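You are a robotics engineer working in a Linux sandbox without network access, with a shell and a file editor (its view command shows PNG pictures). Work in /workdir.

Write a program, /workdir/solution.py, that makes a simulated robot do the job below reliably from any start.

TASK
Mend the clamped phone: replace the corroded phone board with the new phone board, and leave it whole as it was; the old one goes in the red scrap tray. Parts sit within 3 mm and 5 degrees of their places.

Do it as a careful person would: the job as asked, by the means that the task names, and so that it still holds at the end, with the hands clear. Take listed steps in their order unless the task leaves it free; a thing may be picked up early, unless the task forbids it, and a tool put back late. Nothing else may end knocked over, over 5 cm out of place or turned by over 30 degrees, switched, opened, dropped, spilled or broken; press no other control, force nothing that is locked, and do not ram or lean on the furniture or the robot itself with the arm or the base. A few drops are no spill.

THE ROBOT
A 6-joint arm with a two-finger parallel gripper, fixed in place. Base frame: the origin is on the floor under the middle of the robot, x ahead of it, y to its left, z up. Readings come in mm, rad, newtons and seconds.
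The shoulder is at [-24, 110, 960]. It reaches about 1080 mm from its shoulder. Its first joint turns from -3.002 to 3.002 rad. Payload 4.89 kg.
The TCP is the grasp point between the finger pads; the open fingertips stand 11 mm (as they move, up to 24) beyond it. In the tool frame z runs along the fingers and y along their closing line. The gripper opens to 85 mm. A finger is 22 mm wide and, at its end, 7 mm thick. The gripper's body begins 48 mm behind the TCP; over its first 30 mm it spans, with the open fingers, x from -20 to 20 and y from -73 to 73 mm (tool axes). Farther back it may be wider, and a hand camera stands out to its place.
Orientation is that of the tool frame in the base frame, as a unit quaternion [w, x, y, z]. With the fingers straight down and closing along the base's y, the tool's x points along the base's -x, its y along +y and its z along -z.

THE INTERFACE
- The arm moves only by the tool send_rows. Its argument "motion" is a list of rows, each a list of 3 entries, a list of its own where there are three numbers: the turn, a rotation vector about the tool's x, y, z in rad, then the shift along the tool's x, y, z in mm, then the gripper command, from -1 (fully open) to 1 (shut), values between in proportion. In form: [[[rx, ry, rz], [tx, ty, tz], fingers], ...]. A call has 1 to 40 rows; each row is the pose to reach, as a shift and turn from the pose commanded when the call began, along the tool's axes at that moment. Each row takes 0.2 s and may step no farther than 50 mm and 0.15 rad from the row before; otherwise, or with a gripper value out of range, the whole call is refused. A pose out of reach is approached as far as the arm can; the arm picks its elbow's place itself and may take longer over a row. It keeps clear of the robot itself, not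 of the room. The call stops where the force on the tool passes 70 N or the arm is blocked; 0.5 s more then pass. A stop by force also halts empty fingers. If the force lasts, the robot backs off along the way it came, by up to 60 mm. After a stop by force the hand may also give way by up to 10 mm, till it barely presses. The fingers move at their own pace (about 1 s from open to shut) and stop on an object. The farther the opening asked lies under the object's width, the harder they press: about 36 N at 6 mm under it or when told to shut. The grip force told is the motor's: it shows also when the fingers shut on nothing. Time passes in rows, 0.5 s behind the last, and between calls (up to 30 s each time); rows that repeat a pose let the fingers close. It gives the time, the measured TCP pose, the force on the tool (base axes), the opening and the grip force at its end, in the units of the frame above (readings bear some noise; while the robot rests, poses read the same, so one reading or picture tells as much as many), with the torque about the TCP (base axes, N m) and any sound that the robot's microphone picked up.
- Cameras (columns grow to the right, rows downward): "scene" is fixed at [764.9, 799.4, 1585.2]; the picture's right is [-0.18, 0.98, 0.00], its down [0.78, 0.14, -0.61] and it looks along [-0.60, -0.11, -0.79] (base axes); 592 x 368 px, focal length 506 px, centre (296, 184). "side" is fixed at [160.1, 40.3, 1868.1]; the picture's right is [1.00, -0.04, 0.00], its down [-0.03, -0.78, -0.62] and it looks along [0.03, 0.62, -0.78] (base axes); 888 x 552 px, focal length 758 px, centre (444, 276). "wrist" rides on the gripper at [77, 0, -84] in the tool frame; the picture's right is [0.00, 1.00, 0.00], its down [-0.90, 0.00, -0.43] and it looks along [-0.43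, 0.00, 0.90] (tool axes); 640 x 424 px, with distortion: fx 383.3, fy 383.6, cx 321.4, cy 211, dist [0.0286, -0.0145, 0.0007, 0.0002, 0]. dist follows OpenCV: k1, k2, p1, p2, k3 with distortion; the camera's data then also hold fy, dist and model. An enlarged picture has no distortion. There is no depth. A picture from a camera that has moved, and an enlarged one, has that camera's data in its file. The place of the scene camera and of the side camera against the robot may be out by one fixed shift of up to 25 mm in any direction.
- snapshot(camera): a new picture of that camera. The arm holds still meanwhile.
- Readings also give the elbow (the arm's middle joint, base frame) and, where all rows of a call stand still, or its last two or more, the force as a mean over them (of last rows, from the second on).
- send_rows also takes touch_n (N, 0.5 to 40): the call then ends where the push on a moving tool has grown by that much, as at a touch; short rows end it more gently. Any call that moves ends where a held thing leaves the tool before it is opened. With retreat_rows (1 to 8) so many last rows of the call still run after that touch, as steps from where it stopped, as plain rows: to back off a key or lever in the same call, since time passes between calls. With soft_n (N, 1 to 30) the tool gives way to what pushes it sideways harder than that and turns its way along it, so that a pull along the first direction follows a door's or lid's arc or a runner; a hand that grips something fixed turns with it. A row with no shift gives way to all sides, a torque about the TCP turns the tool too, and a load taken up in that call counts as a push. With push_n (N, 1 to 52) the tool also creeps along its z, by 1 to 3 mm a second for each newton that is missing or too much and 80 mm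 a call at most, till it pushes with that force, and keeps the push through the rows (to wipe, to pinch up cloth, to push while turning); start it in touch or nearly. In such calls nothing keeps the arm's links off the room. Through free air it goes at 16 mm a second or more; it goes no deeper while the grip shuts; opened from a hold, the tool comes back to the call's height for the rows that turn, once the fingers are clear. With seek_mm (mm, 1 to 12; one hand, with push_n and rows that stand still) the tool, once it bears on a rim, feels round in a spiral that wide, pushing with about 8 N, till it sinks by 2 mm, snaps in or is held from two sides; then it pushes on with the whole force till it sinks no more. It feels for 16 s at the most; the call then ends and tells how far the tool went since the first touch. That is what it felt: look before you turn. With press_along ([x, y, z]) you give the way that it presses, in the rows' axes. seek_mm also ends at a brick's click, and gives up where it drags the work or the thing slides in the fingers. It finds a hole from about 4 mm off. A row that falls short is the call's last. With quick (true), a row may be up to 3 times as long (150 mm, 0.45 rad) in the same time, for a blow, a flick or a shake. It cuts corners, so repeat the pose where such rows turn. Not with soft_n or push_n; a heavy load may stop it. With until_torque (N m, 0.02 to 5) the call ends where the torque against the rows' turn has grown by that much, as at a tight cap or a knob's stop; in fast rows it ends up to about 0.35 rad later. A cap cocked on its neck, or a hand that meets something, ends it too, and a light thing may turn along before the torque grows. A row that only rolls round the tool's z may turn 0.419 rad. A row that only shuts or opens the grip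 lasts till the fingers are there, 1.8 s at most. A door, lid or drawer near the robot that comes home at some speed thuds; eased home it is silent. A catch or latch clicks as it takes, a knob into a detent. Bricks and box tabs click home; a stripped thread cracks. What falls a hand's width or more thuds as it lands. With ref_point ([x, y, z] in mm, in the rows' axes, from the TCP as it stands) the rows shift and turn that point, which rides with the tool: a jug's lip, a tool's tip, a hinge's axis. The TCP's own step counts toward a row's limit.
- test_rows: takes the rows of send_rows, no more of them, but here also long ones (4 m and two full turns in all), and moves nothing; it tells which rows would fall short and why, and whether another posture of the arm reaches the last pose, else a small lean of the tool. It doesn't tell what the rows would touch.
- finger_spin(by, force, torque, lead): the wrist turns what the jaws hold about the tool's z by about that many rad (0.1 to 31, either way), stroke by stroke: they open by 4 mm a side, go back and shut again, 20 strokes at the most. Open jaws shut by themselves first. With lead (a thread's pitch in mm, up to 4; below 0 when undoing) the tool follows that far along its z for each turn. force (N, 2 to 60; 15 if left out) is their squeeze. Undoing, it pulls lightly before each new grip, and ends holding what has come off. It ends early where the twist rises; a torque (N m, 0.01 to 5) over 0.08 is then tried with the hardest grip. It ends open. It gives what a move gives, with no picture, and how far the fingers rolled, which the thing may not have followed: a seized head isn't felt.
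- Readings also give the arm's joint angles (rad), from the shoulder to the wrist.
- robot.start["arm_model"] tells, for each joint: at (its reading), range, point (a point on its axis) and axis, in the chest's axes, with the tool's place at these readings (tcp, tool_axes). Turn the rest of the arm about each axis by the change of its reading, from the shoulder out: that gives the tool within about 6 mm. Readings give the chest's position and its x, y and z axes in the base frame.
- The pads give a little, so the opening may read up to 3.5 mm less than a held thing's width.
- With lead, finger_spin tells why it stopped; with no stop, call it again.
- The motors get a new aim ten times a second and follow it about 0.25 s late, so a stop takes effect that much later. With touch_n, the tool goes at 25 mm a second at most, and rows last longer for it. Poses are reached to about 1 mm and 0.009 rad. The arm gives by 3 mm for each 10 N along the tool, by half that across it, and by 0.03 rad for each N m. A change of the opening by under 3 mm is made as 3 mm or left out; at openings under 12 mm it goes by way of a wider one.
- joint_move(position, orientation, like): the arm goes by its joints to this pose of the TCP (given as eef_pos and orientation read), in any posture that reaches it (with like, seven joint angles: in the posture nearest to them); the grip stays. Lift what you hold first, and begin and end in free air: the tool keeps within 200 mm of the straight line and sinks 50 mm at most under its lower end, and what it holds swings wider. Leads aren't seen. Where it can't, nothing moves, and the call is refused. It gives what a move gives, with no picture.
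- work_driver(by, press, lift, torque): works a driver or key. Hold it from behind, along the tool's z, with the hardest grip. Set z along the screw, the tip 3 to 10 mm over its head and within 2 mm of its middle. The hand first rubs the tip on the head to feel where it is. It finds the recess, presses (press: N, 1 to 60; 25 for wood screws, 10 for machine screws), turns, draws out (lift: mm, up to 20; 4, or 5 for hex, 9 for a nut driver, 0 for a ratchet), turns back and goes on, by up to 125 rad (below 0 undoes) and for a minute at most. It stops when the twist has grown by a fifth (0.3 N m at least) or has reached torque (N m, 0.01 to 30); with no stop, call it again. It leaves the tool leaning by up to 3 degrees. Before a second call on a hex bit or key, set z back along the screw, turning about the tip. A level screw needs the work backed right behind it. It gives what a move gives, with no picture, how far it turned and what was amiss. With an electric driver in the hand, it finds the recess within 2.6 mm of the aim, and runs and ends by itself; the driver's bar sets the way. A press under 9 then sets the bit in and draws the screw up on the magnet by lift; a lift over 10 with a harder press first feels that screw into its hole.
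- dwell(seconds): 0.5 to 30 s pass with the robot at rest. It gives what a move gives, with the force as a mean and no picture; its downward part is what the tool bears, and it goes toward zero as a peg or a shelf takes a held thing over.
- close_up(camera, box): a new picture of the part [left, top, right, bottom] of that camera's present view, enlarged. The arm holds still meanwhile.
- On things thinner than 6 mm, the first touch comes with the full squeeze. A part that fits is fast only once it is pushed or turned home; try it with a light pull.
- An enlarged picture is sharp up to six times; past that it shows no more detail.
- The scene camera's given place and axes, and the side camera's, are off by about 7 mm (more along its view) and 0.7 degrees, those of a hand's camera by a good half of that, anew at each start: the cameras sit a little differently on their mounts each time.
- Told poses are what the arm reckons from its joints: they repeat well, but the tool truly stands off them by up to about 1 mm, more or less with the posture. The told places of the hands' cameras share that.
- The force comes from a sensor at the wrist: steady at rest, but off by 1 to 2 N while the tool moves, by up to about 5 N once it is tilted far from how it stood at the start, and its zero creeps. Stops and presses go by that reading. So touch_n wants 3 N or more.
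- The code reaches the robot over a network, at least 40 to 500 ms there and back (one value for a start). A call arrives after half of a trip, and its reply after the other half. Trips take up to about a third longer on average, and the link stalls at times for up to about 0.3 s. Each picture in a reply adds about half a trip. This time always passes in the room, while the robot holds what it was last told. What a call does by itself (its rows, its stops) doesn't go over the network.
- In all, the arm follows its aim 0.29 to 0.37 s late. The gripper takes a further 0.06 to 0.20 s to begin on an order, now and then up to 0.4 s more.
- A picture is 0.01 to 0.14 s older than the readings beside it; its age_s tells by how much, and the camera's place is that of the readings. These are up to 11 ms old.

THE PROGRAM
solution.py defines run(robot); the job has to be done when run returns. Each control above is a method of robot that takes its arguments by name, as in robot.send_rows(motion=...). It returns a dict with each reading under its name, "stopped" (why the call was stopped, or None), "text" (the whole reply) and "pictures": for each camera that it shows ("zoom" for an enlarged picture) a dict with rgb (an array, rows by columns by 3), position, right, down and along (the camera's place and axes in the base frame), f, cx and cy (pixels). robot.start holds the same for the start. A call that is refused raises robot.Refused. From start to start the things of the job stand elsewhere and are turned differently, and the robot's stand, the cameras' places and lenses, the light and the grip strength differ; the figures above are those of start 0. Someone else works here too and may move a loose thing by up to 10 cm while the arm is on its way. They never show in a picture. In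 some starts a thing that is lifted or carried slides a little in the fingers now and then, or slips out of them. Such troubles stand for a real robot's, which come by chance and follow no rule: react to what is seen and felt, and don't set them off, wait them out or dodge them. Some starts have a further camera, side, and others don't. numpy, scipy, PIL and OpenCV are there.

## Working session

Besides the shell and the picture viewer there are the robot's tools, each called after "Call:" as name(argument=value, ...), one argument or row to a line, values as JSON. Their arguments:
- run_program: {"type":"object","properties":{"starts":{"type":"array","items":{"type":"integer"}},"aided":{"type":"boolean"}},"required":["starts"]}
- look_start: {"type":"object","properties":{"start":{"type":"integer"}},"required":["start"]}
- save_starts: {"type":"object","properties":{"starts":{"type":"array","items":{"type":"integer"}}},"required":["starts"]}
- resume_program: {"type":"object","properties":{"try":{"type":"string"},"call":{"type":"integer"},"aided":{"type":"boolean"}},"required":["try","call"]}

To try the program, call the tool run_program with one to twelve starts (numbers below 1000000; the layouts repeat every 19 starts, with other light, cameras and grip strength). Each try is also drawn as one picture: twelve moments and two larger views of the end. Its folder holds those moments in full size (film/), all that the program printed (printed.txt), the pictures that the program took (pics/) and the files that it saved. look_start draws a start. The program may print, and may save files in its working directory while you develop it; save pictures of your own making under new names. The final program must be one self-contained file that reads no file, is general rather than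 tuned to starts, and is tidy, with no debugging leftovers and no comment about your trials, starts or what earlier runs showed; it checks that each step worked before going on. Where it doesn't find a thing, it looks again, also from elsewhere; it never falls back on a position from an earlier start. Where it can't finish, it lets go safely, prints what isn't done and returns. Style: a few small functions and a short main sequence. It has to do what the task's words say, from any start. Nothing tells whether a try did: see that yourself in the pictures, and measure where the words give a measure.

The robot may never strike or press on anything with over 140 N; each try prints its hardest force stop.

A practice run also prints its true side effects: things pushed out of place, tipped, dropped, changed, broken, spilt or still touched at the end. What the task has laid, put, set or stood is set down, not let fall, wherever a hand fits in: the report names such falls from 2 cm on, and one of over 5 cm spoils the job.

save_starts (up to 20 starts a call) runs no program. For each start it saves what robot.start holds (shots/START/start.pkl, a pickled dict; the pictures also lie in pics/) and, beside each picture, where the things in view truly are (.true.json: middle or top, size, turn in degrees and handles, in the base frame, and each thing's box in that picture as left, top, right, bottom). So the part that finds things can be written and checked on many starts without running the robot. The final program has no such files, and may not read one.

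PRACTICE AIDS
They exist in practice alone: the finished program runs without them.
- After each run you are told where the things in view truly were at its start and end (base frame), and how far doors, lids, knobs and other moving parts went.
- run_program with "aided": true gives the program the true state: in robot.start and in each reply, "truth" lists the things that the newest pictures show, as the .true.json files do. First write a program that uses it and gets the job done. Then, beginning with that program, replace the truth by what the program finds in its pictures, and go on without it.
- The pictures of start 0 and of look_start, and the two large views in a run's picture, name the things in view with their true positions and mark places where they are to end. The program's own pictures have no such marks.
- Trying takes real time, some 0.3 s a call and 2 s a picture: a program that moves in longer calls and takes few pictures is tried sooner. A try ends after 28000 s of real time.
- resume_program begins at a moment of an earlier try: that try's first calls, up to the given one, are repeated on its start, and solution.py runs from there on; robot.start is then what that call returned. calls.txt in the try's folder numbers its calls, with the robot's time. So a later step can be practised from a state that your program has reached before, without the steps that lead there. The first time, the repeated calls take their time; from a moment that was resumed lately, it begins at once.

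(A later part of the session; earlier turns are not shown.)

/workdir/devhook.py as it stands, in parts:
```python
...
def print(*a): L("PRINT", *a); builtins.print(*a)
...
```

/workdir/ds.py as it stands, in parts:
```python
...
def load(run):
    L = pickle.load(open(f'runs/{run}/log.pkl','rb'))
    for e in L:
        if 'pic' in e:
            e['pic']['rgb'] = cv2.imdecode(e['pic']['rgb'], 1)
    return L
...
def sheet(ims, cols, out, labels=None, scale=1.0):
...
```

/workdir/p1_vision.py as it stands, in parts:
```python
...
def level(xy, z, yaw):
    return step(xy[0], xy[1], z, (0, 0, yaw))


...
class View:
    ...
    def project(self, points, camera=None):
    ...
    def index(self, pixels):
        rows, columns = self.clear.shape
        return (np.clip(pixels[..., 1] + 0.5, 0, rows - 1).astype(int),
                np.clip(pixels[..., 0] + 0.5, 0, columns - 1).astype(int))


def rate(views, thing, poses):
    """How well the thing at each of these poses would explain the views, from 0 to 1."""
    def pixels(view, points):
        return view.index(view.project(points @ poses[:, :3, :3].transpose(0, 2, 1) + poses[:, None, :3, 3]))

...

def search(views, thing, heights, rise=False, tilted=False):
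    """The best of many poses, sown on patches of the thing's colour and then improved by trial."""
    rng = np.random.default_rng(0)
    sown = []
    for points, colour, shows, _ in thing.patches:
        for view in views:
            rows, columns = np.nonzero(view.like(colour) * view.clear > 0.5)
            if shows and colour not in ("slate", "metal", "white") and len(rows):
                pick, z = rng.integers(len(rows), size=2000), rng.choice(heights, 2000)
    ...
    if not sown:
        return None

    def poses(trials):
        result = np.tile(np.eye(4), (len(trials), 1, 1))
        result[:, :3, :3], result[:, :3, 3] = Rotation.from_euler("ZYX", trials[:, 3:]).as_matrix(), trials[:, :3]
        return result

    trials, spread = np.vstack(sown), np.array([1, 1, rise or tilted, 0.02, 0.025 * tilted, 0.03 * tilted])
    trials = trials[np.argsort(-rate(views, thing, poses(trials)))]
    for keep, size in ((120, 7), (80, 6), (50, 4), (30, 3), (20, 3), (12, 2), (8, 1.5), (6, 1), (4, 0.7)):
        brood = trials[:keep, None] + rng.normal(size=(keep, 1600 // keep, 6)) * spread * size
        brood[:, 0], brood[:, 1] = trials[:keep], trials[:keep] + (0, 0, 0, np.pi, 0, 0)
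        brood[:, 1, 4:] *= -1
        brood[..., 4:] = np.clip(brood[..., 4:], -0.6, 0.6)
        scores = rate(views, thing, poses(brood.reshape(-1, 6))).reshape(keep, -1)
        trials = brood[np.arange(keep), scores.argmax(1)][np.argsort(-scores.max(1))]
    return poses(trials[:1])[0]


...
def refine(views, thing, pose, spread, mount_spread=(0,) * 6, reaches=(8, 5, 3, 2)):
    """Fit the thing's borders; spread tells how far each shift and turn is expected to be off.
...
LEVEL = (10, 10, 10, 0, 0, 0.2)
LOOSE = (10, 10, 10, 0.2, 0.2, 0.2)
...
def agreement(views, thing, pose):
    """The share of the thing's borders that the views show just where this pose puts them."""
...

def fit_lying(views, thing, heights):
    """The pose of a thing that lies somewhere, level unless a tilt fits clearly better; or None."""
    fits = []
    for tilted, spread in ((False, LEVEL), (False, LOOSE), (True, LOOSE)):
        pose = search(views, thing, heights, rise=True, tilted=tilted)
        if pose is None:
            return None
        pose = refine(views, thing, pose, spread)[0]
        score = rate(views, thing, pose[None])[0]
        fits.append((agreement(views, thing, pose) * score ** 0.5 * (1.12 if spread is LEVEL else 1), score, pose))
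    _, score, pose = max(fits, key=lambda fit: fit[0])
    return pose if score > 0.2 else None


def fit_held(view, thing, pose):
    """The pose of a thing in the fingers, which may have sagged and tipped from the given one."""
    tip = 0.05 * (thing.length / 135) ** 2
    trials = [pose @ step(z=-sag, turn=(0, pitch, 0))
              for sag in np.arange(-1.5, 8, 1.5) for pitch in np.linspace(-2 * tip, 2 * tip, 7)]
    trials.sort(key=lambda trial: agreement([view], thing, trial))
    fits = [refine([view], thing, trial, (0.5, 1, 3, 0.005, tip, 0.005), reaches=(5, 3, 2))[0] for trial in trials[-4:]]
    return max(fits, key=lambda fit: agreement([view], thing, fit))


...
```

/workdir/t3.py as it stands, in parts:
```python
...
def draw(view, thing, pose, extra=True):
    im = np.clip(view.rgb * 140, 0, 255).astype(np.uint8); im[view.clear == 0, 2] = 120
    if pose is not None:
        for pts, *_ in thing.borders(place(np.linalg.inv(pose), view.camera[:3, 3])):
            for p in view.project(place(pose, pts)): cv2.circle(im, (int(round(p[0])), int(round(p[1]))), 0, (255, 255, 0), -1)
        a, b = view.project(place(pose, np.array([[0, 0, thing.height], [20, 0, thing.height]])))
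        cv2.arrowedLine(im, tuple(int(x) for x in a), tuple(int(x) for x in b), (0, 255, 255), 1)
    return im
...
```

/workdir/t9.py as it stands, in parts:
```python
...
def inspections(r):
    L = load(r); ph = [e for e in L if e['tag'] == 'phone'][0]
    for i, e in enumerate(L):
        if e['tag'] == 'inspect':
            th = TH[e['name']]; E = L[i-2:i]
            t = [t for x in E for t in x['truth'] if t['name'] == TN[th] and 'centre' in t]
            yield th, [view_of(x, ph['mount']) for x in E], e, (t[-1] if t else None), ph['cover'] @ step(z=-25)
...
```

```bash
cd /workdir && cat devhook.py mk.sh t11.py t12.py t7.py t9.py t3.py ds.py; diff p1_old.py p1_vision.py; ls runs
```

```text
# ======== DEV HOOK
import pickle, builtins, sys, time, traceback
np.set_printoptions(precision=2, suppress=True, linewidth=220)
_log = open("log.txt", "w"); _LOG = []; _T = {}; _state = {}
_NAMES = {"cover": "ribbed phone cover", "loudspeaker": "loudspeaker module", "battery": "thick battery", "inner frame": "inner frame", "corroded board": "corroded phone board", "new board": "new phone board", "scrap tray": "red scrap tray"}
_H = {"cover": 6.5, "loudspeaker": 5, "battery": 5, "inner frame": 4.2, "corroded board": 2, "new board": 2, "scrap tray": 10}
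def L(*a): builtins.print(*a, file=_log, flush=True)
def print(*a): L("PRINT", *a); builtins.print(*a)
def _fmt(P): return "None" if P is None else f"{P[:3, 3]} ypr{np.degrees(Rotation.from_matrix(P[:3, :3]).as_euler('ZYX'))}"
def _truth(thing):
    t = _T.get(_NAMES[thing.name])
    return "" if not t else f" | true {np.array(t['centre']) - (0, 0, _H[thing.name])} y{t['yaw']} tilt{t.get('tilt')}"
def _callers(): return "/".join(f.name for f in traceback.extract_stack()[-7:-2] if not f.name.startswith(("_", "<")) and f.name not in ("move", "run", "persist"))[-40:]
class _Robot:
    def __init__(self, robot): self.robot, self.start, self.Refused, self.n, self.last = robot, robot.start, robot.Refused, 0, robot.start
    def send_rows(self, **k):
        self.n += 1; r = self.last = self.robot.send_rows(**k)
        heard = [l for l in r["text"].split("\n") if l.startswith("heard")]
        opts = {a: b for a, b in k.items() if a != "motion"}
        L(f"  {self.n:3d} t={r['t']:.1f} {_callers():40s} p={np.array(r['eef_pos'])} F={r['ft_force']} w={r['gripper_width']} {opts or ''} {(r['stopped'] or '')[:60]} {heard or ''}")
        return r
    def snapshot(self, camera):
        self.n += 1; r = self.robot.snapshot(camera=camera)
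        pic = dict(r["pictures"][camera]); pic["rgb"] = cv2.imencode(".png", pic["rgb"])[1]
        truth = r.get("truth") or []
        _LOG.append(dict(n=self.n, tag=_callers(), cam=camera, pic=pic, truth=truth, p=self.last["eef_pos"], q=self.last["orientation"], w=self.last["gripper_width"], t=self.last["t"]))
        for t in truth:
            if "centre" in t: _T[t["name"]] = t
        return r
def _wrap(owner, name, note):
    f = getattr(owner, name) if not isinstance(owner, dict) else owner[name]
    def _g(*a, **k):
        out = f(*a, **k); note(out, *a, **k); return out
    setattr(owner, name, _g) if not isinstance(owner, dict) else owner.__setitem__(name, _g)
_wrap(globals(), "rate", lambda out, views, thing, poses: len(poses) == 2 and L("    rate", thing.name, len(views), out))
_wrap(globals(), "find_phone", lambda out, hand: (L("PHONE", _fmt(out), _truth(COVER), "mount", _fmt(hand.mount)), _LOG.append(dict(tag="phone", cover=out, mount=hand.mount))))
_wrap(Bench, "inspect", lambda out, b, thing, guess: (L("INSPECT", thing.name, _fmt(out), _truth(thing)), _LOG.append(dict(tag="inspect", name=thing.name, pose=out, guess=guess))))
_wrap(Bench, "free_spot", lambda out, b, part: L("SPOT", part.name, between(b.phone, out)[0]))
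_wrap(Grasp, "follow", lambda out, g: (L("FOLLOW", g.part.name, *[x * k for x, k in zip(between(g.first_hold, g.hold), (1, 57.3))], _fmt(g.pose), _truth(g.part)), _LOG.append(dict(tag="follow", name=g.part.name, first=g.first_hold, hold=g.hold))))
_wrap(Grasp, "lower", lambda out, g, goal, force=3: L("LOWER", g.part.name, force, *[x * k for x, k in zip(between(goal, g.pose), (1, 57.3))]))
_run = run
def run(robot):
    try: _run(_Robot(robot))
    except BaseException: L("CRASH", traceback.format_exc()); raise
    finally: pickle.dump(_LOG, open("log.pkl", "wb"))
#!/bin/sh
cd /workdir; cat p1_vision.py p2_job.py devhook.py $1 > solution.py; python3 -c "import ast;ast.parse(open('solution.py').read())"
from t9 import *
import os, multiprocessing as mp
cv2.setNumThreads(1)
def fits(views, thing, heights):
    out = []
    p = search(views, thing, heights, rise=True)
    if p is None: return None
    for pose, spread in ((p, LEVEL), (p, LOOSE), (search(views, thing, heights, rise=True, tilted=True), LOOSE)):
        pose = refine(views, thing, pose, spread)[0]
        out.append((rate(views, thing, pose[None])[0], agreement(views, thing, pose), pose))
    return out
def job(r):
    res = []; rng = np.random.default_rng(1); k = 0
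    for th, views, e, t, phone in inspections(r):
        heights = np.r_[phone[2, 3] + np.arange(0, 40, 4), [e['guess'][2, 3]] * 5]; k += 1
        res.append((r, k, th.name, t, fits(views, th, heights), phone))
    return res
if __name__ == "__main__":
    runs = [r for r in sorted(os.listdir('runs')) if r[:3] in sys.argv[1:] and r != '020_start0']
    with mp.Pool(2) as p: R = sum(p.map(job, runs), [])
    pickle.dump(R, open('fits.pkl', 'wb'))
from t9 import *
R = pickle.load(open('fits.pkl', 'rb')); rows = {}
for r, k, name, t, F, phone in R:
    if t is None or F is None: print(r, k, name, 'no truth/none', F and [(round(a, 2), round(b, 2)) for a, b, _ in F]); continue
    th = TH[name]; c = np.array(t['centre']) - (0, 0, H[th])
    err = [np.linalg.norm(P[:3, 3] - c) for _, _, P in F]; tl = [np.degrees(tilt_of(P)) for *_, P in F]
    key = (name, 'phone' if np.linalg.norm(c[:2] - phone[:2, 3]) < 45 else 'bench')
    if t['tilt'] > 1 or err[0] > 4 or max(F[1][1], F[2][1]) > 1.08 * F[0][1]: print(r, k, name, 'tilt', t['tilt'], [f"r{a:.2f} a{b:.2f} e{e:.1f} t{x:.1f}" for (a, b, _), e, x in zip(F, err, tl)])
    else: rows.setdefault(key, []).append([F[0][0], F[0][1], F[1][1] / F[0][1], tl[1], F[0][2][2, 3] - phone[2, 3]])
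for k, a in sorted(rows.items()):
    a = np.array(a); print(k, len(a), *[np.percentile(a[:, i], [0, 50, 100]) for i in range(5)])
from t3 import *
import json
for s in range(59):
    S = pickle.load(open(f"shots/{s}/start.pkl", "rb"))
    T = {}
    for f in glob.glob(f"shots/{s}/pics/*.true.json"):
        d = json.load(open(f)); d = d if isinstance(d, list) else d.get("things", d)
        for t in d: T[t["name"]] = t
    if s == 0: print(T)
    c = np.array(T["ribbed phone cover"].get("middle", T["ribbed phone cover"].get("centre")))
    out = []
    for cam, pic in S["pictures"].items():
        v = View(pic); P = search([v], COVER, np.arange(700, 860, 10), True)
        out.append(f"{cam} none" if P is None else f"{cam} {rate([v], COVER, P[None])[0]:.2f} {np.linalg.norm(P[:2,3]-c[:2]):4.0f} z{P[2,3]:.0f} y{np.degrees(yaw_of(P)):4.0f}")
    print(s, c[:2], np.array(S["eef_pos"]).round(), " | ".join(out))
from t3 import *
TH = {t.name: t for t in (COVER, SPEAKER, BATTERY, FRAME, OLD_BOARD, NEW_BOARD, TRAY)}
TN = {v: k for k, v in NAMES.items()}
H = {COVER: 6.5, SPEAKER: 5, BATTERY: 5, FRAME: 4.2, OLD_BOARD: 2, NEW_BOARD: 2, TRAY: 10}
def inspections(r):
    L = load(r); ph = [e for e in L if e['tag'] == 'phone'][0]
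    for i, e in enumerate(L):
        if e['tag'] == 'inspect':
            th = TH[e['name']]; E = L[i-2:i]
            t = [t for x in E for t in x['truth'] if t['name'] == TN[th] and 'centre' in t]
            yield th, [view_of(x, ph['mount']) for x in E], e, (t[-1] if t else None), ph['cover'] @ step(z=-25)
if __name__ == "__main__":
    ims = []
    for th, views, e, t, phone in inspections(sys.argv[1]):
        if e['pose'] is None:
            P = search(views, th, [phone[2, 3]], rise=True); P2 = refine(views, th, P, LEVEL)[0]
            print(th.name, t and t['centre'], P[:3, 3], P2[:3, 3], rate(views, th, np.array([P, P2])), [[rate([v], th, P2[None])] for v in views])
            ims += [draw(v, th, P2) for v in views]
    sheet(ims[:4], 2, 'view/a.png')
from p1_vision import *
from ds import *
import pickle, time, sys
np.set_printoptions(precision=2, suppress=True, linewidth=220)
def tool_of(e):
    q = e["q"]; return step(*e["p"], Rotation.from_quat([q[1], q[2], q[3], q[0]]).as_rotvec())
def view_of(e, mount, margin=2): return View(e["pic"], mount, finger_solids(tool_of(e), e["w"], margin))
def draw(view, thing, pose, extra=True):
    im = np.clip(view.rgb * 140, 0, 255).astype(np.uint8); im[view.clear == 0, 2] = 120
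    if pose is not None:
        for pts, *_ in thing.borders(place(np.linalg.inv(pose), view.camera[:3, 3])):
            for p in view.project(place(pose, pts)): cv2.circle(im, (int(round(p[0])), int(round(p[1]))), 0, (255, 255, 0), -1)
        a, b = view.project(place(pose, np.array([[0, 0, thing.height], [20, 0, thing.height]])))
        cv2.arrowedLine(im, tuple(int(x) for x in a), tuple(int(x) for x in b), (0, 255, 255), 1)
    return im
NAMES = {"ribbed phone cover": COVER, "loudspeaker module": SPEAKER, "thick battery": BATTERY, "inner frame": FRAME, "corroded phone board": OLD_BOARD, "new phone board": NEW_BOARD, "red scrap tray": TRAY}
RUNS += [f"017_start{i}" for i in (15, 16, 17, 18)]
if __name__ == "__main__":
    CAL = {}; ims = []
    for r in RUNS:
        L = load(r); t0 = time.time()
        c = [t for t in L[2]["truth"] if "cover" in t["name"]][0]
        z = [e for e in L if e["tag"] == "topz"][0]["z"]
        hv = view_of(L[1], np.eye(4), 5); P0 = search([hv], COVER, [775], True); s0 = rate([hv], COVER, P0[None])
        views = [view_of(e, np.eye(4), 5) for e in L if e["tag"] == "cal"] + [view_of(L[2], np.eye(4), 5)]
        P = search(views[:1], COVER, [775], True); P[2, 3] = z - 12.3
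        P, mount = refine(views, COVER, P, FLAT, MOUNT, (32, 24, 16, 8, 4, 2, 2))
        CAL[r] = (mount, P)
        print(r, "high", P0[:2, 3] - c["centre"][:2], round(np.degrees(yaw_of(P0))), s0, "cal", P[:2, 3] - c["centre"][:2], round(np.degrees(yaw_of(P)), 2), mount[:3, 3], np.degrees(Rotation.from_matrix(mount[:3, :3]).as_rotvec()), np.array([rate([v], COVER, P[None])[0] for v in views]), round(time.time() - t0, 1))
        ims.append(draw(views[1 + len(ims) % 3], COVER, P))
    pickle.dump(CAL, open("cal2.pkl", "wb"))
    sheet(ims[:9], 3, "view/a.png")
import pickle, cv2, numpy as np, glob
def load(run):
    L = pickle.load(open(f'runs/{run}/log.pkl','rb'))
    for e in L:
        if 'pic' in e:
            e['pic']['rgb'] = cv2.imdecode(e['pic']['rgb'], 1)
    return L
RUNS = ['014_start0','014_start8','014_start9'] + [f'016_start{i}' for i in (1,2,3,4,5,6,7,10,11,12,13,14)]
def sheet(ims, cols, out, labels=None, scale=1.0):
    H=max(i.shape[0] for i in ims); W=max(i.shape[1] for i in ims); T=[]
    for k,i in enumerate(ims):
        t=np.zeros((H,W,3),np.uint8); t[:i.shape[0],:i.shape[1]]=i if i.ndim==3 else i[...,None]
        if scale!=1: t=cv2.resize(t,None,fx=scale,fy=scale,interpolation=cv2.INTER_AREA)
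        if labels: cv2.putText(t,str(labels[k]),(3,14),0,0.45,(255,0,0),1)
        T.append(t)
    while len(T)%cols: T.append(T[0]*0)
    cv2.imwrite(out,np.vstack([np.hstack(T[i:i+cols]) for i in range(0,len(T),cols)])[...,::-1])
92c92
<         self.patches = []                   # points, colour, whether it should show there, weight
---
>         self.patches = []                   # points of the top, their colour, whether it shows there, weight
99,101c99,103
<         for corner, other in (((x + 3, y), (x + 3, -y)), ((x, y + 3), (-x, y + 3))):
<             for side in (-1, 1):
<                 self.add_patch(side * np.linspace(corner, other, 12), colour, False, 0.45, (0, self.height))
---
>         along = np.linspace(-0.85, 0.85, 10)
>         rims = np.array([[(a * side, side) for a in along] for side in (-1, 1)])
>         rims = np.r_[rims, rims[..., ::-1]]
>         self.rims = np.array([np.dstack([rims * (self.size[:2] / 2 + out), np.full(rims.shape[:2], z)])
>                               for out, z in ((-2.5, self.height), (3, self.height), (3, 0))])
103c105
<     def add_patch(self, points, colour, shows, weight, heights=None):
---
>     def add_patch(self, points, colour, shows, weight):
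105,106c107
<         layers = [np.c_[points, np.full(len(points), z)] for z in heights or (self.height,)]
<         self.patches.insert(0, (np.array(layers), colour, shows, weight))
---
>         self.patches.insert(0, (np.c_[points, np.full(len(points), self.height)], colour, shows, weight))
165c166
<         self.maps = {}
---
>         self.log, self.maps = np.log(self.smooth + 0.05), {}
196a198,201
> 
>     def pixels(view, points):
>         return view.index(view.project(points @ poses[:, :3, :3].transpose(0, 2, 1) + poses[:, None, :3, 3]))
> 
198,199c203
<     for layers, colour, shows, weight in thing.patches:
<         points = layers[:, None] @ poses[:, :3, :3].transpose(0, 2, 1) + poses[:, None, :3, 3]
---
>     for points, colour, shows, weight in thing.patches:
202,203c206,207
<             at = view.index(view.project(points))
<             like, clear = view.like(colour)[at].min(0), view.clear[at].min(0)
---
>             at = pixels(view, points)
>             like, clear = view.like(colour)[at], view.clear[at]
207,208c211,218
<             score *= agree / seen * np.minimum(seen / layers.shape[1], 1) ** 0.5
<     return score
---
>             score *= agree / seen * np.minimum(seen / len(points), 1) ** 0.5
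>     agree, seen = 0.5, 1.0
>     for view in views:
>         at = pixels(view, thing.rims.reshape(-1, 3))
>         shade, clear = view.log[at].reshape(len(poses), 3, 4, -1, 3), view.clear[at].reshape(len(poses), 3, 4, -1).min(1)
>         contrast = np.minimum(abs(shade[:, 1:] - shade[:, :1]).max((1, 4)) / 0.3, 1)
>         agree, seen = agree + (contrast * clear).sum(2), seen + clear.sum(2)
>     return score * (0.55 + 0.45 * agree / seen).prod(1)
215c225
<     for layers, colour, shows, _ in thing.patches:
---
>     for points, colour, shows, _ in thing.patches:
221c231
<                 offsets = Rotation.from_euler("ZYX", turns).apply(rng.choice(layers[0], 2000))
---
>                 offsets = Rotation.from_euler("ZYX", turns).apply(rng.choice(points, 2000))
339c349
<         relief = cv2.morphologyEx(np.log(view.smooth.mean(2) + 0.05), cv2.MORPH_GRADIENT, np.ones((5, 5)))
---
>         relief = cv2.morphologyEx(view.log.mean(2), cv2.MORPH_GRADIENT, np.ones((5, 5)))
002_start0
003_start8
004_start8
005_start8
006_start8
007_start8
008_start8
009_start8
012_start0
012_start8
012_start9
013_start0
013_start8
013_start9
014_start0
014_start8
014_start9
015_start8
016_start1
016_start10
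016_start11
016_start12
016_start13
016_start14
016_start2
016_start3
016_start4
016_start5
016_start6
016_start7
017_start15
017_start16
017_start17
017_start18
018_start16
018_start18
019_start16
019_start18
020_start0
020_start18
021_start1
021_start2
021_start3
021_start4
021_start5
021_start6
021_start7
021_start8
022_start10
022_start11
022_start12
022_start3
022_start4
022_start5
022_start6
022_start9
```

View /workdir/start0/pics/000_side.png

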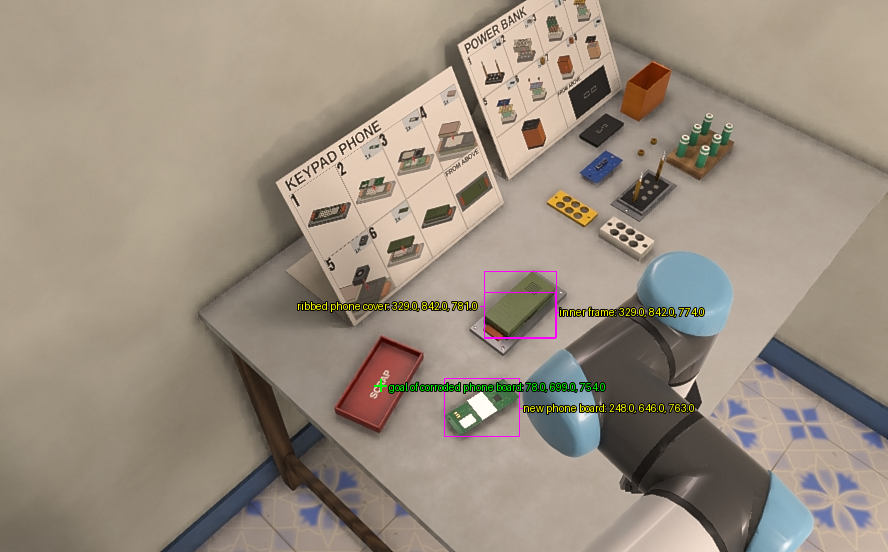

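```bash
cd /workdir && ls runs/022_start9 runs/022_start3 && grep -v '^  ' runs/022_start3/log.txt | cut -c1-200 | head -120
```

```text
runs/022_start3:
calls.txt
film
film.png
log.pkl
log.txt
pics
printed.txt
solution.py

runs/022_start9:
calls.txt
film
film.png
log.pkl
log.txt
pics
printed.txt
solution.py
PHONE [327.97 771.81 775.34] ypr[44.75  0.    0.  ]  | true [329.  771.  774.5] y45.0 tilt0 mount [-1.16  1.06 -3.87] ypr[ 0.09 -0.07 -0.24]
INSPECT new board [202.86 607.69 761.43] ypr[48.56  0.    0.  ]  | true [204. 607. 761.] y49.0 tilt0
INSPECT cover [328.03 771.74 775.37] ypr[44.78  0.    0.  ]  | true [329.  771.  774.5] y45.0 tilt0
SPOT cover [  -0. -220.    0.]
INSPECT cover [327.98 771.93 775.19] ypr[44.78  0.    0.  ]  | true [329.  771.  774.5] y45.0 tilt0
FOLLOW cover [ 0.46  0.74 -0.25] [-0.03  0.12 -0.04] [328.24 772.89 795.74] ypr[44.73  0.06 -0.18]  | true [328.  772.  795.5] y45.0 tilt0
FOLLOW cover [ 0.59  0.55 -0.16] [-0.02  0.03 -0.04] [482.97 615.46 795.03] ypr[44.73 -0.03 -0.17]  | true [483.  615.  794.5] y45.0 tilt0
LOWER cover 3 [ 0.08 -0.04  0.09] [-0.23  0.12 -0.02]
INSPECT cover [482.52 615.09 750.2 ] ypr[44.75  0.    0.  ]  | true [483.  615.  749.5] y45.0 tilt0
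INSPECT loudspeaker [355.32 798.67 774.71] ypr[44.67  0.    0.  ]  | true [356. 798. 775.] y45.0 tilt0
SPOT loudspeaker [-196. -104.    0.]
INSPECT loudspeaker [355.21 798.76 774.55] ypr[44.76  0.    0.  ]  | true [356. 798. 775.] y45.0 tilt0
FOLLOW loudspeaker [0.23 0.32 0.27] [ 0.02  0.21 -0.06] [354.65 798.97 795.92] ypr[44.71  0.17  0.13]  | true [355. 798. 796.] y45.0 tilt0
FOLLOW loudspeaker [0.44 0.99 0.26] [ 0.01 -0.21 -0.02] [261.52 560.6  795.91] ypr[44.75 -0.25  0.12]  | true [262. 560. 796.] y45.0 tilt0
LOWER loudspeaker 3 [ 0.01  0.13 -0.33] [-0.22  0.13  0.  ]
INSPECT loudspeaker [262.   559.56 750.11] ypr[44.51  0.    0.  ]  | true [262. 559. 750.] y45.0 tilt0
INSPECT battery [315.69 759.2  774.81] ypr[44.76  0.    0.  ]  | true [316. 759. 775.] y45.0 tilt0
SPOT battery [-116.  -92.    0.]
INSPECT battery [315.71 759.37 774.49] ypr[44.74  0.    0.  ]  | true [316. 759. 775.] y45.0 tilt0
FOLLOW battery [0.02 0.71 0.37] [ 0.07 -0.02  0.01] [314.98 759.67 795.46] ypr[44.68 -0.15  0.39]  | true [316. 759. 795.] y45.0 tilt0
FOLLOW battery [-0.16  0.81  0.52] [0.04 0.26 0.03] [310.31 624.81 795.2 ] ypr[44.7   0.41 -0.03]  | true [311. 624. 795.] y45.0 tilt0
LOWER battery 3 [0.18 0.2  0.16] [ 0.01 -0.1  -0.05]
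INSPECT battery [310.79 625.15 749.52] ypr[44.7  0.   0. ]  | true [311. 625. 750.] y45.0 tilt0
INSPECT inner frame [328.05 771.74 771.06] ypr[44.78  0.    0.  ]  | true [329.  771.  769.8] y45.0 tilt0
SPOT inner frame [  20. -112.    0.]
INSPECT inner frame [327.97 771.53 770.73] ypr[44.76  0.    0.  ]  | true [329.  771.  769.8] y45.0 tilt0
FOLLOW inner frame [ 0.3   0.87 -0.24] [ 0.    0.27 -0.07] [327.49 772.51 795.39] ypr[44.74  0.25 -0.26]  | true [328.  772.  794.8] y45.0 tilt0
FOLLOW inner frame [ 0.32  0.76 -0.15] [ 0.01  0.2  -0.04] [420.9  706.57 794.58] ypr[44.73 -0.16 -0.02]  | true [422.  706.  794.8] y45.0 tilt0
LOWER inner frame 3 [0.28 0.31 2.94] [-0.02 -0.16 -0.02]
INSPECT inner frame [421.36 706.24 750.49] ypr[44.29  0.    0.  ]  | true [422.  706.  749.8] y45.0 tilt0
INSPECT scrap tray [335.62 461.31 750.55] ypr[64.98  0.    0.  ]  | true [336. 461. 750.] y65.0 tilt0
INSPECT corroded board [328.1  771.62 768.72] ypr[44.73  0.    0.  ]  | true [329. 771. 768.] y45.0 tilt0
FOLLOW corroded board [ 0.08  0.73 -0.26] [0.03 0.38 0.01] [327.65 772.19 795.06] ypr[44.68  0.12  0.05]  | true [328. 772. 795.] y45.0 tilt0
FOLLOW corroded board [0.53 0.58 0.28] [ 0.04  0.43 -0.04] [336.06 461.8  796.7 ] ypr[64.79  0.15  0.27]  | true [337. 461. 796.] y65.0 tilt0
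INSPECT corroded board [336.28 461.49 754.81] ypr[64.52  0.    0.  ]  | true [337. 461. 754.] y65.0 tilt0
INSPECT scrap tray [335.46 461.58 750.59] ypr[64.99  0.    0.  ]  | true [336. 461. 750.] y65.0 tilt0
INSPECT new board [202.84 607.65 761.48] ypr[48.57  0.    0.  ]  | true [204. 607. 761.] y49.0 tilt0
FOLLOW new board [ 0.13  0.43 -0.24] [-0.06 -0.06 -0.21] [202.48 608.67 795.54] ypr[48.2  -0.06 -0.06]  | true [203. 608. 795.] y48.0 tilt1
FOLLOW new board [-0.3   0.83  0.55] [-0.05  0.08 -0.32] [327.04 771.84 795.13] ypr[45.22  0.28 -0.22]  | true [328. 772. 794.] y45.0 tilt1
LOWER new board 3 [-0.3   0.53  0.9 ] [0.21 0.1  0.06]
LOWER new board 8 [-0.22  0.63  0.9 ] [0.31 0.06 0.06]
FOLLOW new board [0.03 0.62 0.14] [-0.05 -0.05 -0.22] [327.75 772.19 768.83] ypr[44.92 -0.08  0.31]  | true [328. 772. 768.] y45.0 tilt0
INSPECT new board [327.74 772.16 768.61] ypr[44.8  0.   0. ]  | true [328. 772. 768.] y45.0 tilt0
INSPECT inner frame [421.26 706.25 750.85] ypr[44.27  0.    0.  ]  | true [422.  706.  749.8] y45.0 tilt0
FOLLOW inner frame [-0.13  0.6  -0.59] [0.01 0.21 0.1 ] [421.06 706.38 794.86] ypr[44.25  0.11 -0.03]  | true [422.  706.  794.8] y45.0 tilt0
FOLLOW inner frame [ 0.02  0.76 -0.82] [-0.01  0.23  0.06] [327.64 772.39 794.93] ypr[44.73  0.12 -0.06]  | true [328.  772.  794.8] y45.0 tilt0
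LOWER inner frame 3 [-0.16  0.33  0.9 ] [ 0.05  0.08 -0.13]
INSPECT inner frame [328.25 771.97 770.58] ypr[44.76  0.    0.  ]  | true [329.  771.  769.8] y45.0 tilt0
INSPECT battery [310.83 625.14 749.49] ypr[44.6  0.   0. ]  | true [311. 625. 750.] y45.0 tilt0
FOLLOW battery [-0.34  0.32  0.33] [0.05 0.22 0.01] [310.32 624.93 795.72] ypr[44.67  0.17  0.16]  | true [311. 625. 796.] y45.0 tilt0
FOLLOW battery [-0.2   0.59  0.35] [ 0.02  0.28 -0.03] [315.23 759.13 795.25] ypr[44.64  0.24  0.13]  | true [316. 759. 795.] y45.0 tilt0
LOWER battery 3 [ 0.05 -0.07  0.7 ] [-0.3  -0.2  -0.12]
INSPECT battery [315.85 759.3  774.15] ypr[44.66  0.    0.  ]  | true [316. 759. 775.] y45.0 tilt0
INSPECT loudspeaker [261.85 559.25 750.35] ypr[44.41  0.    0.  ]  | true [262. 559. 750.] y45.0 tilt0
FOLLOW loudspeaker [ 0.44  0.58 -0.41] [ 0.    0.14 -0.  ] [261.92 559.81 794.94] ypr[44.3   0.16  0.26]  | true [262. 559. 795.] y44.0 tilt0
FOLLOW loudspeaker [0.48 0.49 0.02] [ 0.03 -0.07 -0.06] [354.39 798.53 795.16] ypr[44.5  -0.28 -0.06]  | true [355. 798. 795.] y45.0 tilt0
LOWER loudspeaker 3 [0.56 0.38 1.03] [-0.06 -0.28 -0.25]
INSPECT loudspeaker [354.98 798.61 775.05] ypr[44.35  0.    0.  ]  | true [356. 798. 775.] y45.0 tilt0
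INSPECT cover [482.61 615.3  750.26] ypr[44.73  0.    0.  ]  | true [483.  615.  749.5] y45.0 tilt0
FOLLOW cover [0.89 0.81 0.24] [-0.02 -0.02 -0.15] [482.5  616.19 795.7 ] ypr[44.62  0.2   0.07]  | true [483.  615.  795.5] y45.0 tilt0
FOLLOW cover [0.78 0.73 0.27] [-0.02  0.07 -0.15] [327.47 771.85 794.52] ypr[44.62  0.28  0.07]  | true [328.  771.  794.5] y45.0 tilt0
LOWER cover 3 [0.62 0.01 1.49] [-0.17  0.   -0.13]
INSPECT cover [327.76 771.43 775.53] ypr[44.68  0.    0.  ]  | true [329.  771.  774.5] y45.0 tilt0
PRINT The phone is mended, and the corroded board is in the scrap tray.
```

```bash
cd /workdir && python3 - <<'E'
s = open('p1_vision.py').read()
old = s[s.index("    agree, seen = 0.5, 1.0\n    for view in views:\n        at = pixels(view, thing.rims"):s.index("def search(")]
new = '''    agree, seen = 0.5, 1.0
    for view in views:
        at = pixels(view, thing.rims)
        shade, like, clear = view.log[at], view.like(thing.colour)[at][:, 1:].min(1), view.clear[at].min(1)
        contrast = np.minimum(abs(shade[:, 1:] - shade[:, :1]).max((1, 4)) / 0.3, 1)
        agree, seen = agree + ((1 - like * (1 - 0.6 * contrast)) * clear).sum(2), seen + clear.sum(2)
    return score * (0.55 + 0.45 * agree / seen).prod(1)


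'''
s = s.replace(old, new)
s = s.replace('''        return view.index(view.project(points @ poses[:, :3, :3].transpose(0, 2, 1) + poses[:, None, :3, 3]))
''', '''        placed = points.reshape(-1, 3) @ poses[:, :3, :3].transpose(0, 2, 1) + poses[:, None, :3, 3]
        return view.index(view.project(placed.reshape(-1, *points.shape)))
''')
open('p1_vision.py', 'w').write(s)
E
export OMP_NUM_THREADS=1; time python3 t11.py 020 022 && python3 t12.py | cut -c1-220
```

```text
020_start18 14 scrap tray tilt 0 ['r0.54 a0.62 e13.9 t0.0', 'r0.60 a0.47 e15.4 t2.6', 'r0.69 a0.82 e1.3 t0.3']
020_start18 16 corroded board tilt 5 ['r0.55 a0.47 e4.8 t0.0', 'r0.62 a0.74 e1.7 t4.7', 'r0.62 a0.74 e1.7 t4.8']
020_start18 19 scrap tray tilt 0 ['r0.59 a0.48 e26.9 t0.0', 'r0.53 a0.50 e24.8 t4.2', 'r0.28 a0.07 e18.5 t28.3']
020_start18 20 scrap tray tilt 0 ['r0.58 a0.56 e22.2 t0.0', 'r0.61 a0.48 e19.9 t1.4', 'r0.46 a0.59 e4.8 t25.7']
020_start18 21 scrap tray tilt 0 ['r0.50 a0.65 e15.8 t0.0', 'r0.51 a0.65 e15.7 t0.2', 'r0.59 a0.48 e15.6 t2.3']
020_start18 23 scrap tray tilt 0 ['r0.50 a0.51 e24.1 t0.0', 'r0.53 a0.50 e25.6 t5.7', 'r0.49 a0.54 e17.8 t0.7']
022_start10 2 cover tilt 0 ['r0.62 a0.66 e1.0 t0.0', 'r0.62 a0.71 e1.1 t0.8', 'r0.62 a0.71 e1.1 t0.8']
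022_start10 4 cover tilt 0 ['r0.63 a0.79 e1.2 t0.0', 'r0.63 a0.86 e1.2 t0.7', 'r0.63 a0.86 e1.2 t0.7']
022_start10 15 scrap tray tilt 0 ['r0.46 a0.58 e14.2 t0.0', 'r0.45 a0.59 e14.2 t1.0', 'r0.46 a0.59 e14.2 t1.0']
022_start10 27 cover tilt 0 ['r0.62 a0.83 e1.3 t0.0', 'r0.62 a0.91 e1.3 t0.8', 'r0.62 a0.91 e1.3 t0.8']
022_start3 26 cover tilt 0 ['r0.67 a0.78 e0.9 t0.0', 'r0.67 a0.85 e0.6 t0.7', 'r0.67 a0.85 e0.6 t0.7']
022_start4 27 cover tilt 0 ['r0.66 a0.79 e0.5 t0.0', 'r0.67 a0.86 e0.4 t0.7', 'r0.67 a0.86 e0.4 t0.7']
022_start6 28 cover tilt 0 ['r0.60 a0.81 e1.2 t0.0', 'r0.60 a0.87 e0.9 t0.7', 'r0.60 a0.87 e0.9 t0.7']
022_start9 14 loudspeaker tilt 0 ['r0.13 a0.08 e570.8 t0.0', 'r0.12 a0.07 e571.2 t0.5', 'r0.15 a0.13 e545.7 t22.5']
022_start9 15 loudspeaker tilt 0 ['r0.14 a0.38 e28.6 t0.0', 'r0.15 a0.45 e34.8 t9.1', 'r0.19 a0.37 e22.1 t18.7']
('battery', 'bench') 17 [0.39 0.42 0.45] [0.58 0.66 0.7 ] [1.   1.01 1.05] [0.08 0.69 1.66] [-1.01 -0.77 -0.46]
('battery', 'phone') 26 [0.47 0.52 0.54] [0.52 0.61 0.66] [0.89 0.98 1.04] [1.02 1.97 4.42] [23.87 24.45 24.82]
('corroded board', 'bench') 8 [0.47 0.55 0.63] [0.62 0.66 0.74] [0.99 1.01 1.03] [0.17 0.35 0.78] [4.32 4.49 5.03]
('corroded board', 'phone') 9 [0.6  0.64 0.66] [0.76 0.8  0.86] [1.   1.01 1.02] [0.09 0.3  0.44] [18.12 18.38 18.76]
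('cover', 'bench') 12 [0.62 0.66 0.72] [0.77 0.82 0.87] [0.99 1.02 1.07] [0.09 0.39 0.76] [-0.19  0.19  0.54]
('cover', 'phone') 27 [0.61 0.67 0.71] [0.53 0.73 0.86] [0.99 1.01 1.07] [0.05 0.29 1.16] [24.24 25.01 25.19]
('inner frame', 'bench') 18 [0.53 0.61 0.68] [0.73 0.9  0.91] [1.   1.   1.02] [0.04 0.31 0.74] [-0.2   0.09  0.51]
('inner frame', 'phone') 24 [0.54 0.59 0.7 ] [0.62 0.81 0.86] [0.95 1.   1.02] [0.09 0.48 1.98] [19.71 20.09 20.62]
('loudspeaker', 'bench') 25 [0.27 0.39 0.55] [0.72 0.82 0.86] [0.99 1.01 1.03] [0.53 1.12 1.92] [-1.18 -0.6   0.14]
('loudspeaker', 'phone') 26 [0.46 0.61 0.7 ] [0.65 0.73 0.81] [1.   1.03 1.05] [0.73 1.14 1.55] [23.47 24.46 25.17]
('new board', 'bench') 16 [0.64 0.68 0.71] [0.7  0.74 0.76] [0.99 1.   1.02] [0.03 0.19 0.43] [10.86 11.12 11.28]
('new board', 'phone') 8 [0.62 0.66 0.68] [0.74 0.77 0.77] [1.   1.01 1.03] [0.23 0.3  0.63] [18.07 18.4  18.83]
('scrap tray', 'bench') 16 [0.6  0.66 0.74] [0.73 0.91 0.97] [1.   1.01 1.03] [0.02 0.16 0.45] [-0.11  0.22  0.48]
real	5m16.611s
user	10m1.150s
sys	0m17.705s
```

```bash
cd /workdir && cat > t13.py <<'E'
from t9 import *
R = pickle.load(open('fits.pkl', 'rb')); ims = []
for run, ks in (('020_start18', (14, 19)), ('022_start10', (15,))):
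    for k, (th, views, e, t, phone) in enumerate(inspections(run), 1):
        if k in ks:
            F = [x for x in R if x[0] == run and x[1] == k][0][4]
            P = F[0][2]; T = level(t['centre'][:2], 750, np.radians(t['yaw']))
            print(P[:3, 3], T[:3, 3], rate(views, th, np.array([P, T])), agreement(views, th, P), agreement(views, th, refine(views, th, T, LEVEL)[0]))
            ims += [draw(v, th, P) for v in views]
sheet(ims, 2, 'view/a.png', scale=0.8)
E
python3 t13.py
```

```text
[421.03 456.63 737.06] [423. 452. 750.] [0.54 0.58] 0.6198354445348498 0.8000101488732307
[425.85 456.26 723.58] [423. 452. 750.] [0.59 0.49] 0.4757347242176221 0.787148928439045
[ 49.06 700.72 738.34] [ 56. 705. 750.] [0.46 0.46] 0.5791134113739063 0.8391014414825618
```

View /workdir/view/a.png

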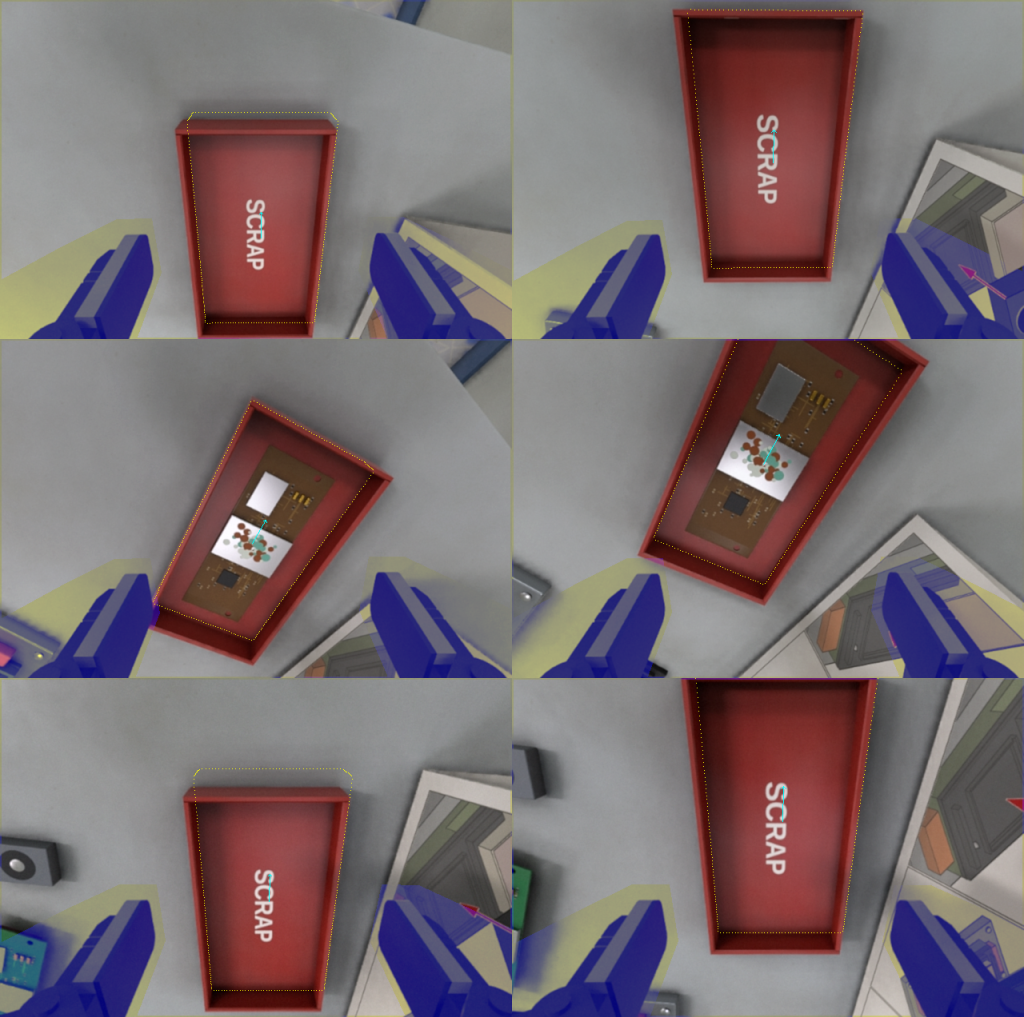

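```bash
cd /workdir && python3 - <<'E'
s = open('p1_vision.py').read()
def rep(a, b):
    global s
    assert s.count(a) == 1, a
    s = s.replace(a, b)
rep('''    agree, seen = 0.5, 1.0
    for view in views:
        at = pixels(view, thing.rims)
        shade, like, clear = view.log[at], view.like(thing.colour)[at][:, 1:].min(1), view.clear[at].min(1)
        contrast = np.minimum(abs(shade[:, 1:] - shade[:, :1]).max((1, 4)) / 0.3, 1)
        agree, seen = agree + ((1 - like * (1 - 0.6 * contrast)) * clear).sum(2), seen + clear.sum(2)
''', '''    agree, seen = 0.5, 1.0
    for view in views:
        at = pixels(view, thing.rims)
        shade, goes_on, clear = view.log[at], view.like(thing.colour)[at][:, 1:].min(1), view.clear[at].min(1)
        if thing.colour == "slate":         # shadows have this colour too
            goes_on *= 1 - np.minimum(abs(shade[:, 1:] - shade[:, :1]).max((1, 4)) / 0.3, 0.8)
        agree, seen = agree + ((1 - goes_on) * clear).sum(2), seen + clear.sum(2)
''')
rep('''def search(views, thing, heights, rise=False, tilted=False):''', '''def search(views, thing, heights, tilted=False):''')
rep('''np.array([1, 1, rise or tilted, 0.02, 0.025 * tilted, 0.03 * tilted])''', '''np.array([1, 1, 1, 0.02, 0.025 * tilted, 0.03 * tilted])''')
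rep('''        brood[..., 4:] = np.clip(brood[..., 4:], -0.6, 0.6)
''', '''        brood[..., 2] = np.clip(brood[..., 2], min(heights), max(heights))
        brood[..., 4:] = np.clip(brood[..., 4:], -0.6, 0.6)
''')
old = s[s.index("def fit_lying("):s.index("def fit_held(")]
rep(old, '''def fit_lying(views, thing, heights):
    """The pose of a thing that lies somewhere, level unless a tilt fits clearly better; or None."""
    flat, tilted = search(views, thing, heights), search(views, thing, heights, tilted=True)
    if flat is None:
        return None
    poses = np.array([refine(views, thing, *start)[0] for start in ((flat, LEVEL), (flat, LOOSE), (tilted, LOOSE))])
    scores = rate(views, thing, poses)
    best = np.argmax([agreement(views, thing, pose) for pose in poses] * scores ** 0.5 * (1.12, 1, 1))
    return poses[best] if scores[best] > 0.1 else None


''')
open('p1_vision.py', 'w').write(s)
E
sed -i 's/, rise=True//' t11.py t9.py t13.py; sed -i 's/search(\[v\], COVER, np.arange(700, 860, 10), True)/search([v], COVER, np.arange(700, 860, 10))/; /if s == 0: print/d' t7.py
export OMP_NUM_THREADS=1; time python3 t11.py 020 022 && python3 t12.py | cut -c1-220
```

```text
020_start18 16 corroded board tilt 5 ['r0.57 a0.47 e4.9 t0.0', 'r0.61 a0.74 e1.7 t4.7', 'r0.61 a0.74 e1.7 t4.8']
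022_start10 2 cover tilt 0 ['r0.60 a0.66 e1.0 t0.0', 'r0.60 a0.71 e1.1 t0.8', 'r0.60 a0.71 e1.1 t0.8']
022_start10 4 cover tilt 0 ['r0.61 a0.79 e1.2 t0.0', 'r0.61 a0.86 e1.2 t0.7', 'r0.61 a0.86 e1.2 t0.7']
022_start10 27 cover tilt 0 ['r0.60 a0.83 e1.3 t0.0', 'r0.60 a0.91 e1.3 t0.8', 'r0.60 a0.91 e1.3 t0.8']
022_start3 26 cover tilt 0 ['r0.64 a0.78 e0.9 t0.0', 'r0.65 a0.85 e0.6 t0.7', 'r0.65 a0.85 e0.6 t0.7']
022_start4 27 cover tilt 0 ['r0.64 a0.78 e0.5 t0.0', 'r0.65 a0.86 e0.4 t0.7', 'r0.65 a0.86 e0.4 t0.7']
022_start6 28 cover tilt 0 ['r0.58 a0.81 e1.1 t0.0', 'r0.59 a0.87 e0.9 t0.7', 'r0.59 a0.87 e0.9 t0.7']
022_start9 14 loudspeaker tilt 0 ['r0.20 a0.14 e544.3 t0.0', 'r0.20 a0.15 e544.9 t5.1', 'r0.19 a0.15 e544.8 t34.8']
022_start9 15 loudspeaker tilt 0 ['r0.16 a0.22 e5.9 t0.0', 'r0.22 a0.34 e10.5 t22.6', 'r0.15 a0.02 e556.6 t45.2']
('battery', 'bench') 17 [0.33 0.35 0.37] [0.58 0.66 0.7 ] [1.   1.01 1.05] [0.05 0.69 1.67] [-1.01 -0.77 -0.46]
('battery', 'phone') 26 [0.47 0.52 0.54] [0.52 0.61 0.66] [0.89 1.   1.04] [0.59 1.98 4.44] [23.9  24.46 24.82]
('corroded board', 'bench') 8 [0.47 0.55 0.63] [0.62 0.65 0.74] [0.99 1.01 1.03] [0.2  0.35 0.72] [4.32 4.5  5.03]
('corroded board', 'phone') 9 [0.6  0.63 0.65] [0.76 0.8  0.86] [1.   1.01 1.02] [0.15 0.3  0.44] [18.12 18.38 18.77]
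('cover', 'bench') 12 [0.6  0.64 0.7 ] [0.77 0.82 0.87] [0.99 1.02 1.08] [0.09 0.39 0.78] [-0.18  0.18  0.54]
('cover', 'phone') 27 [0.59 0.64 0.68] [0.54 0.73 0.86] [0.99 1.01 1.07] [0.05 0.32 1.17] [24.24 24.99 25.19]
('inner frame', 'bench') 18 [0.53 0.61 0.68] [0.73 0.9  0.91] [1.   1.   1.02] [0.05 0.31 0.74] [-0.19  0.09  0.52]
('inner frame', 'phone') 24 [0.53 0.58 0.69] [0.62 0.81 0.86] [0.95 1.   1.02] [0.07 0.47 1.97] [19.73 20.08 20.62]
('loudspeaker', 'bench') 25 [0.32 0.44 0.62] [0.72 0.82 0.86] [1.   1.01 1.04] [0.51 1.12 1.92] [-1.18 -0.61  0.16]
('loudspeaker', 'phone') 26 [0.53 0.62 0.72] [0.65 0.73 0.81] [1.   1.03 1.05] [0.74 1.13 1.53] [23.47 24.46 25.11]
('new board', 'bench') 16 [0.63 0.68 0.71] [0.7  0.74 0.76] [0.99 1.   1.02] [0.03 0.2  0.42] [10.86 11.12 11.28]
('new board', 'phone') 8 [0.61 0.65 0.66] [0.74 0.77 0.77] [1.   1.01 1.03] [0.23 0.3  0.62] [18.07 18.4  18.83]
('scrap tray', 'bench') 22 [0.57 0.65 0.72] [0.72 0.86 0.97] [0.87 1.01 1.03] [0.02 0.2  1.01] [-0.11  0.2   0.48]
real	5m12.565s
user	9m50.618s
sys	0m19.357s
```

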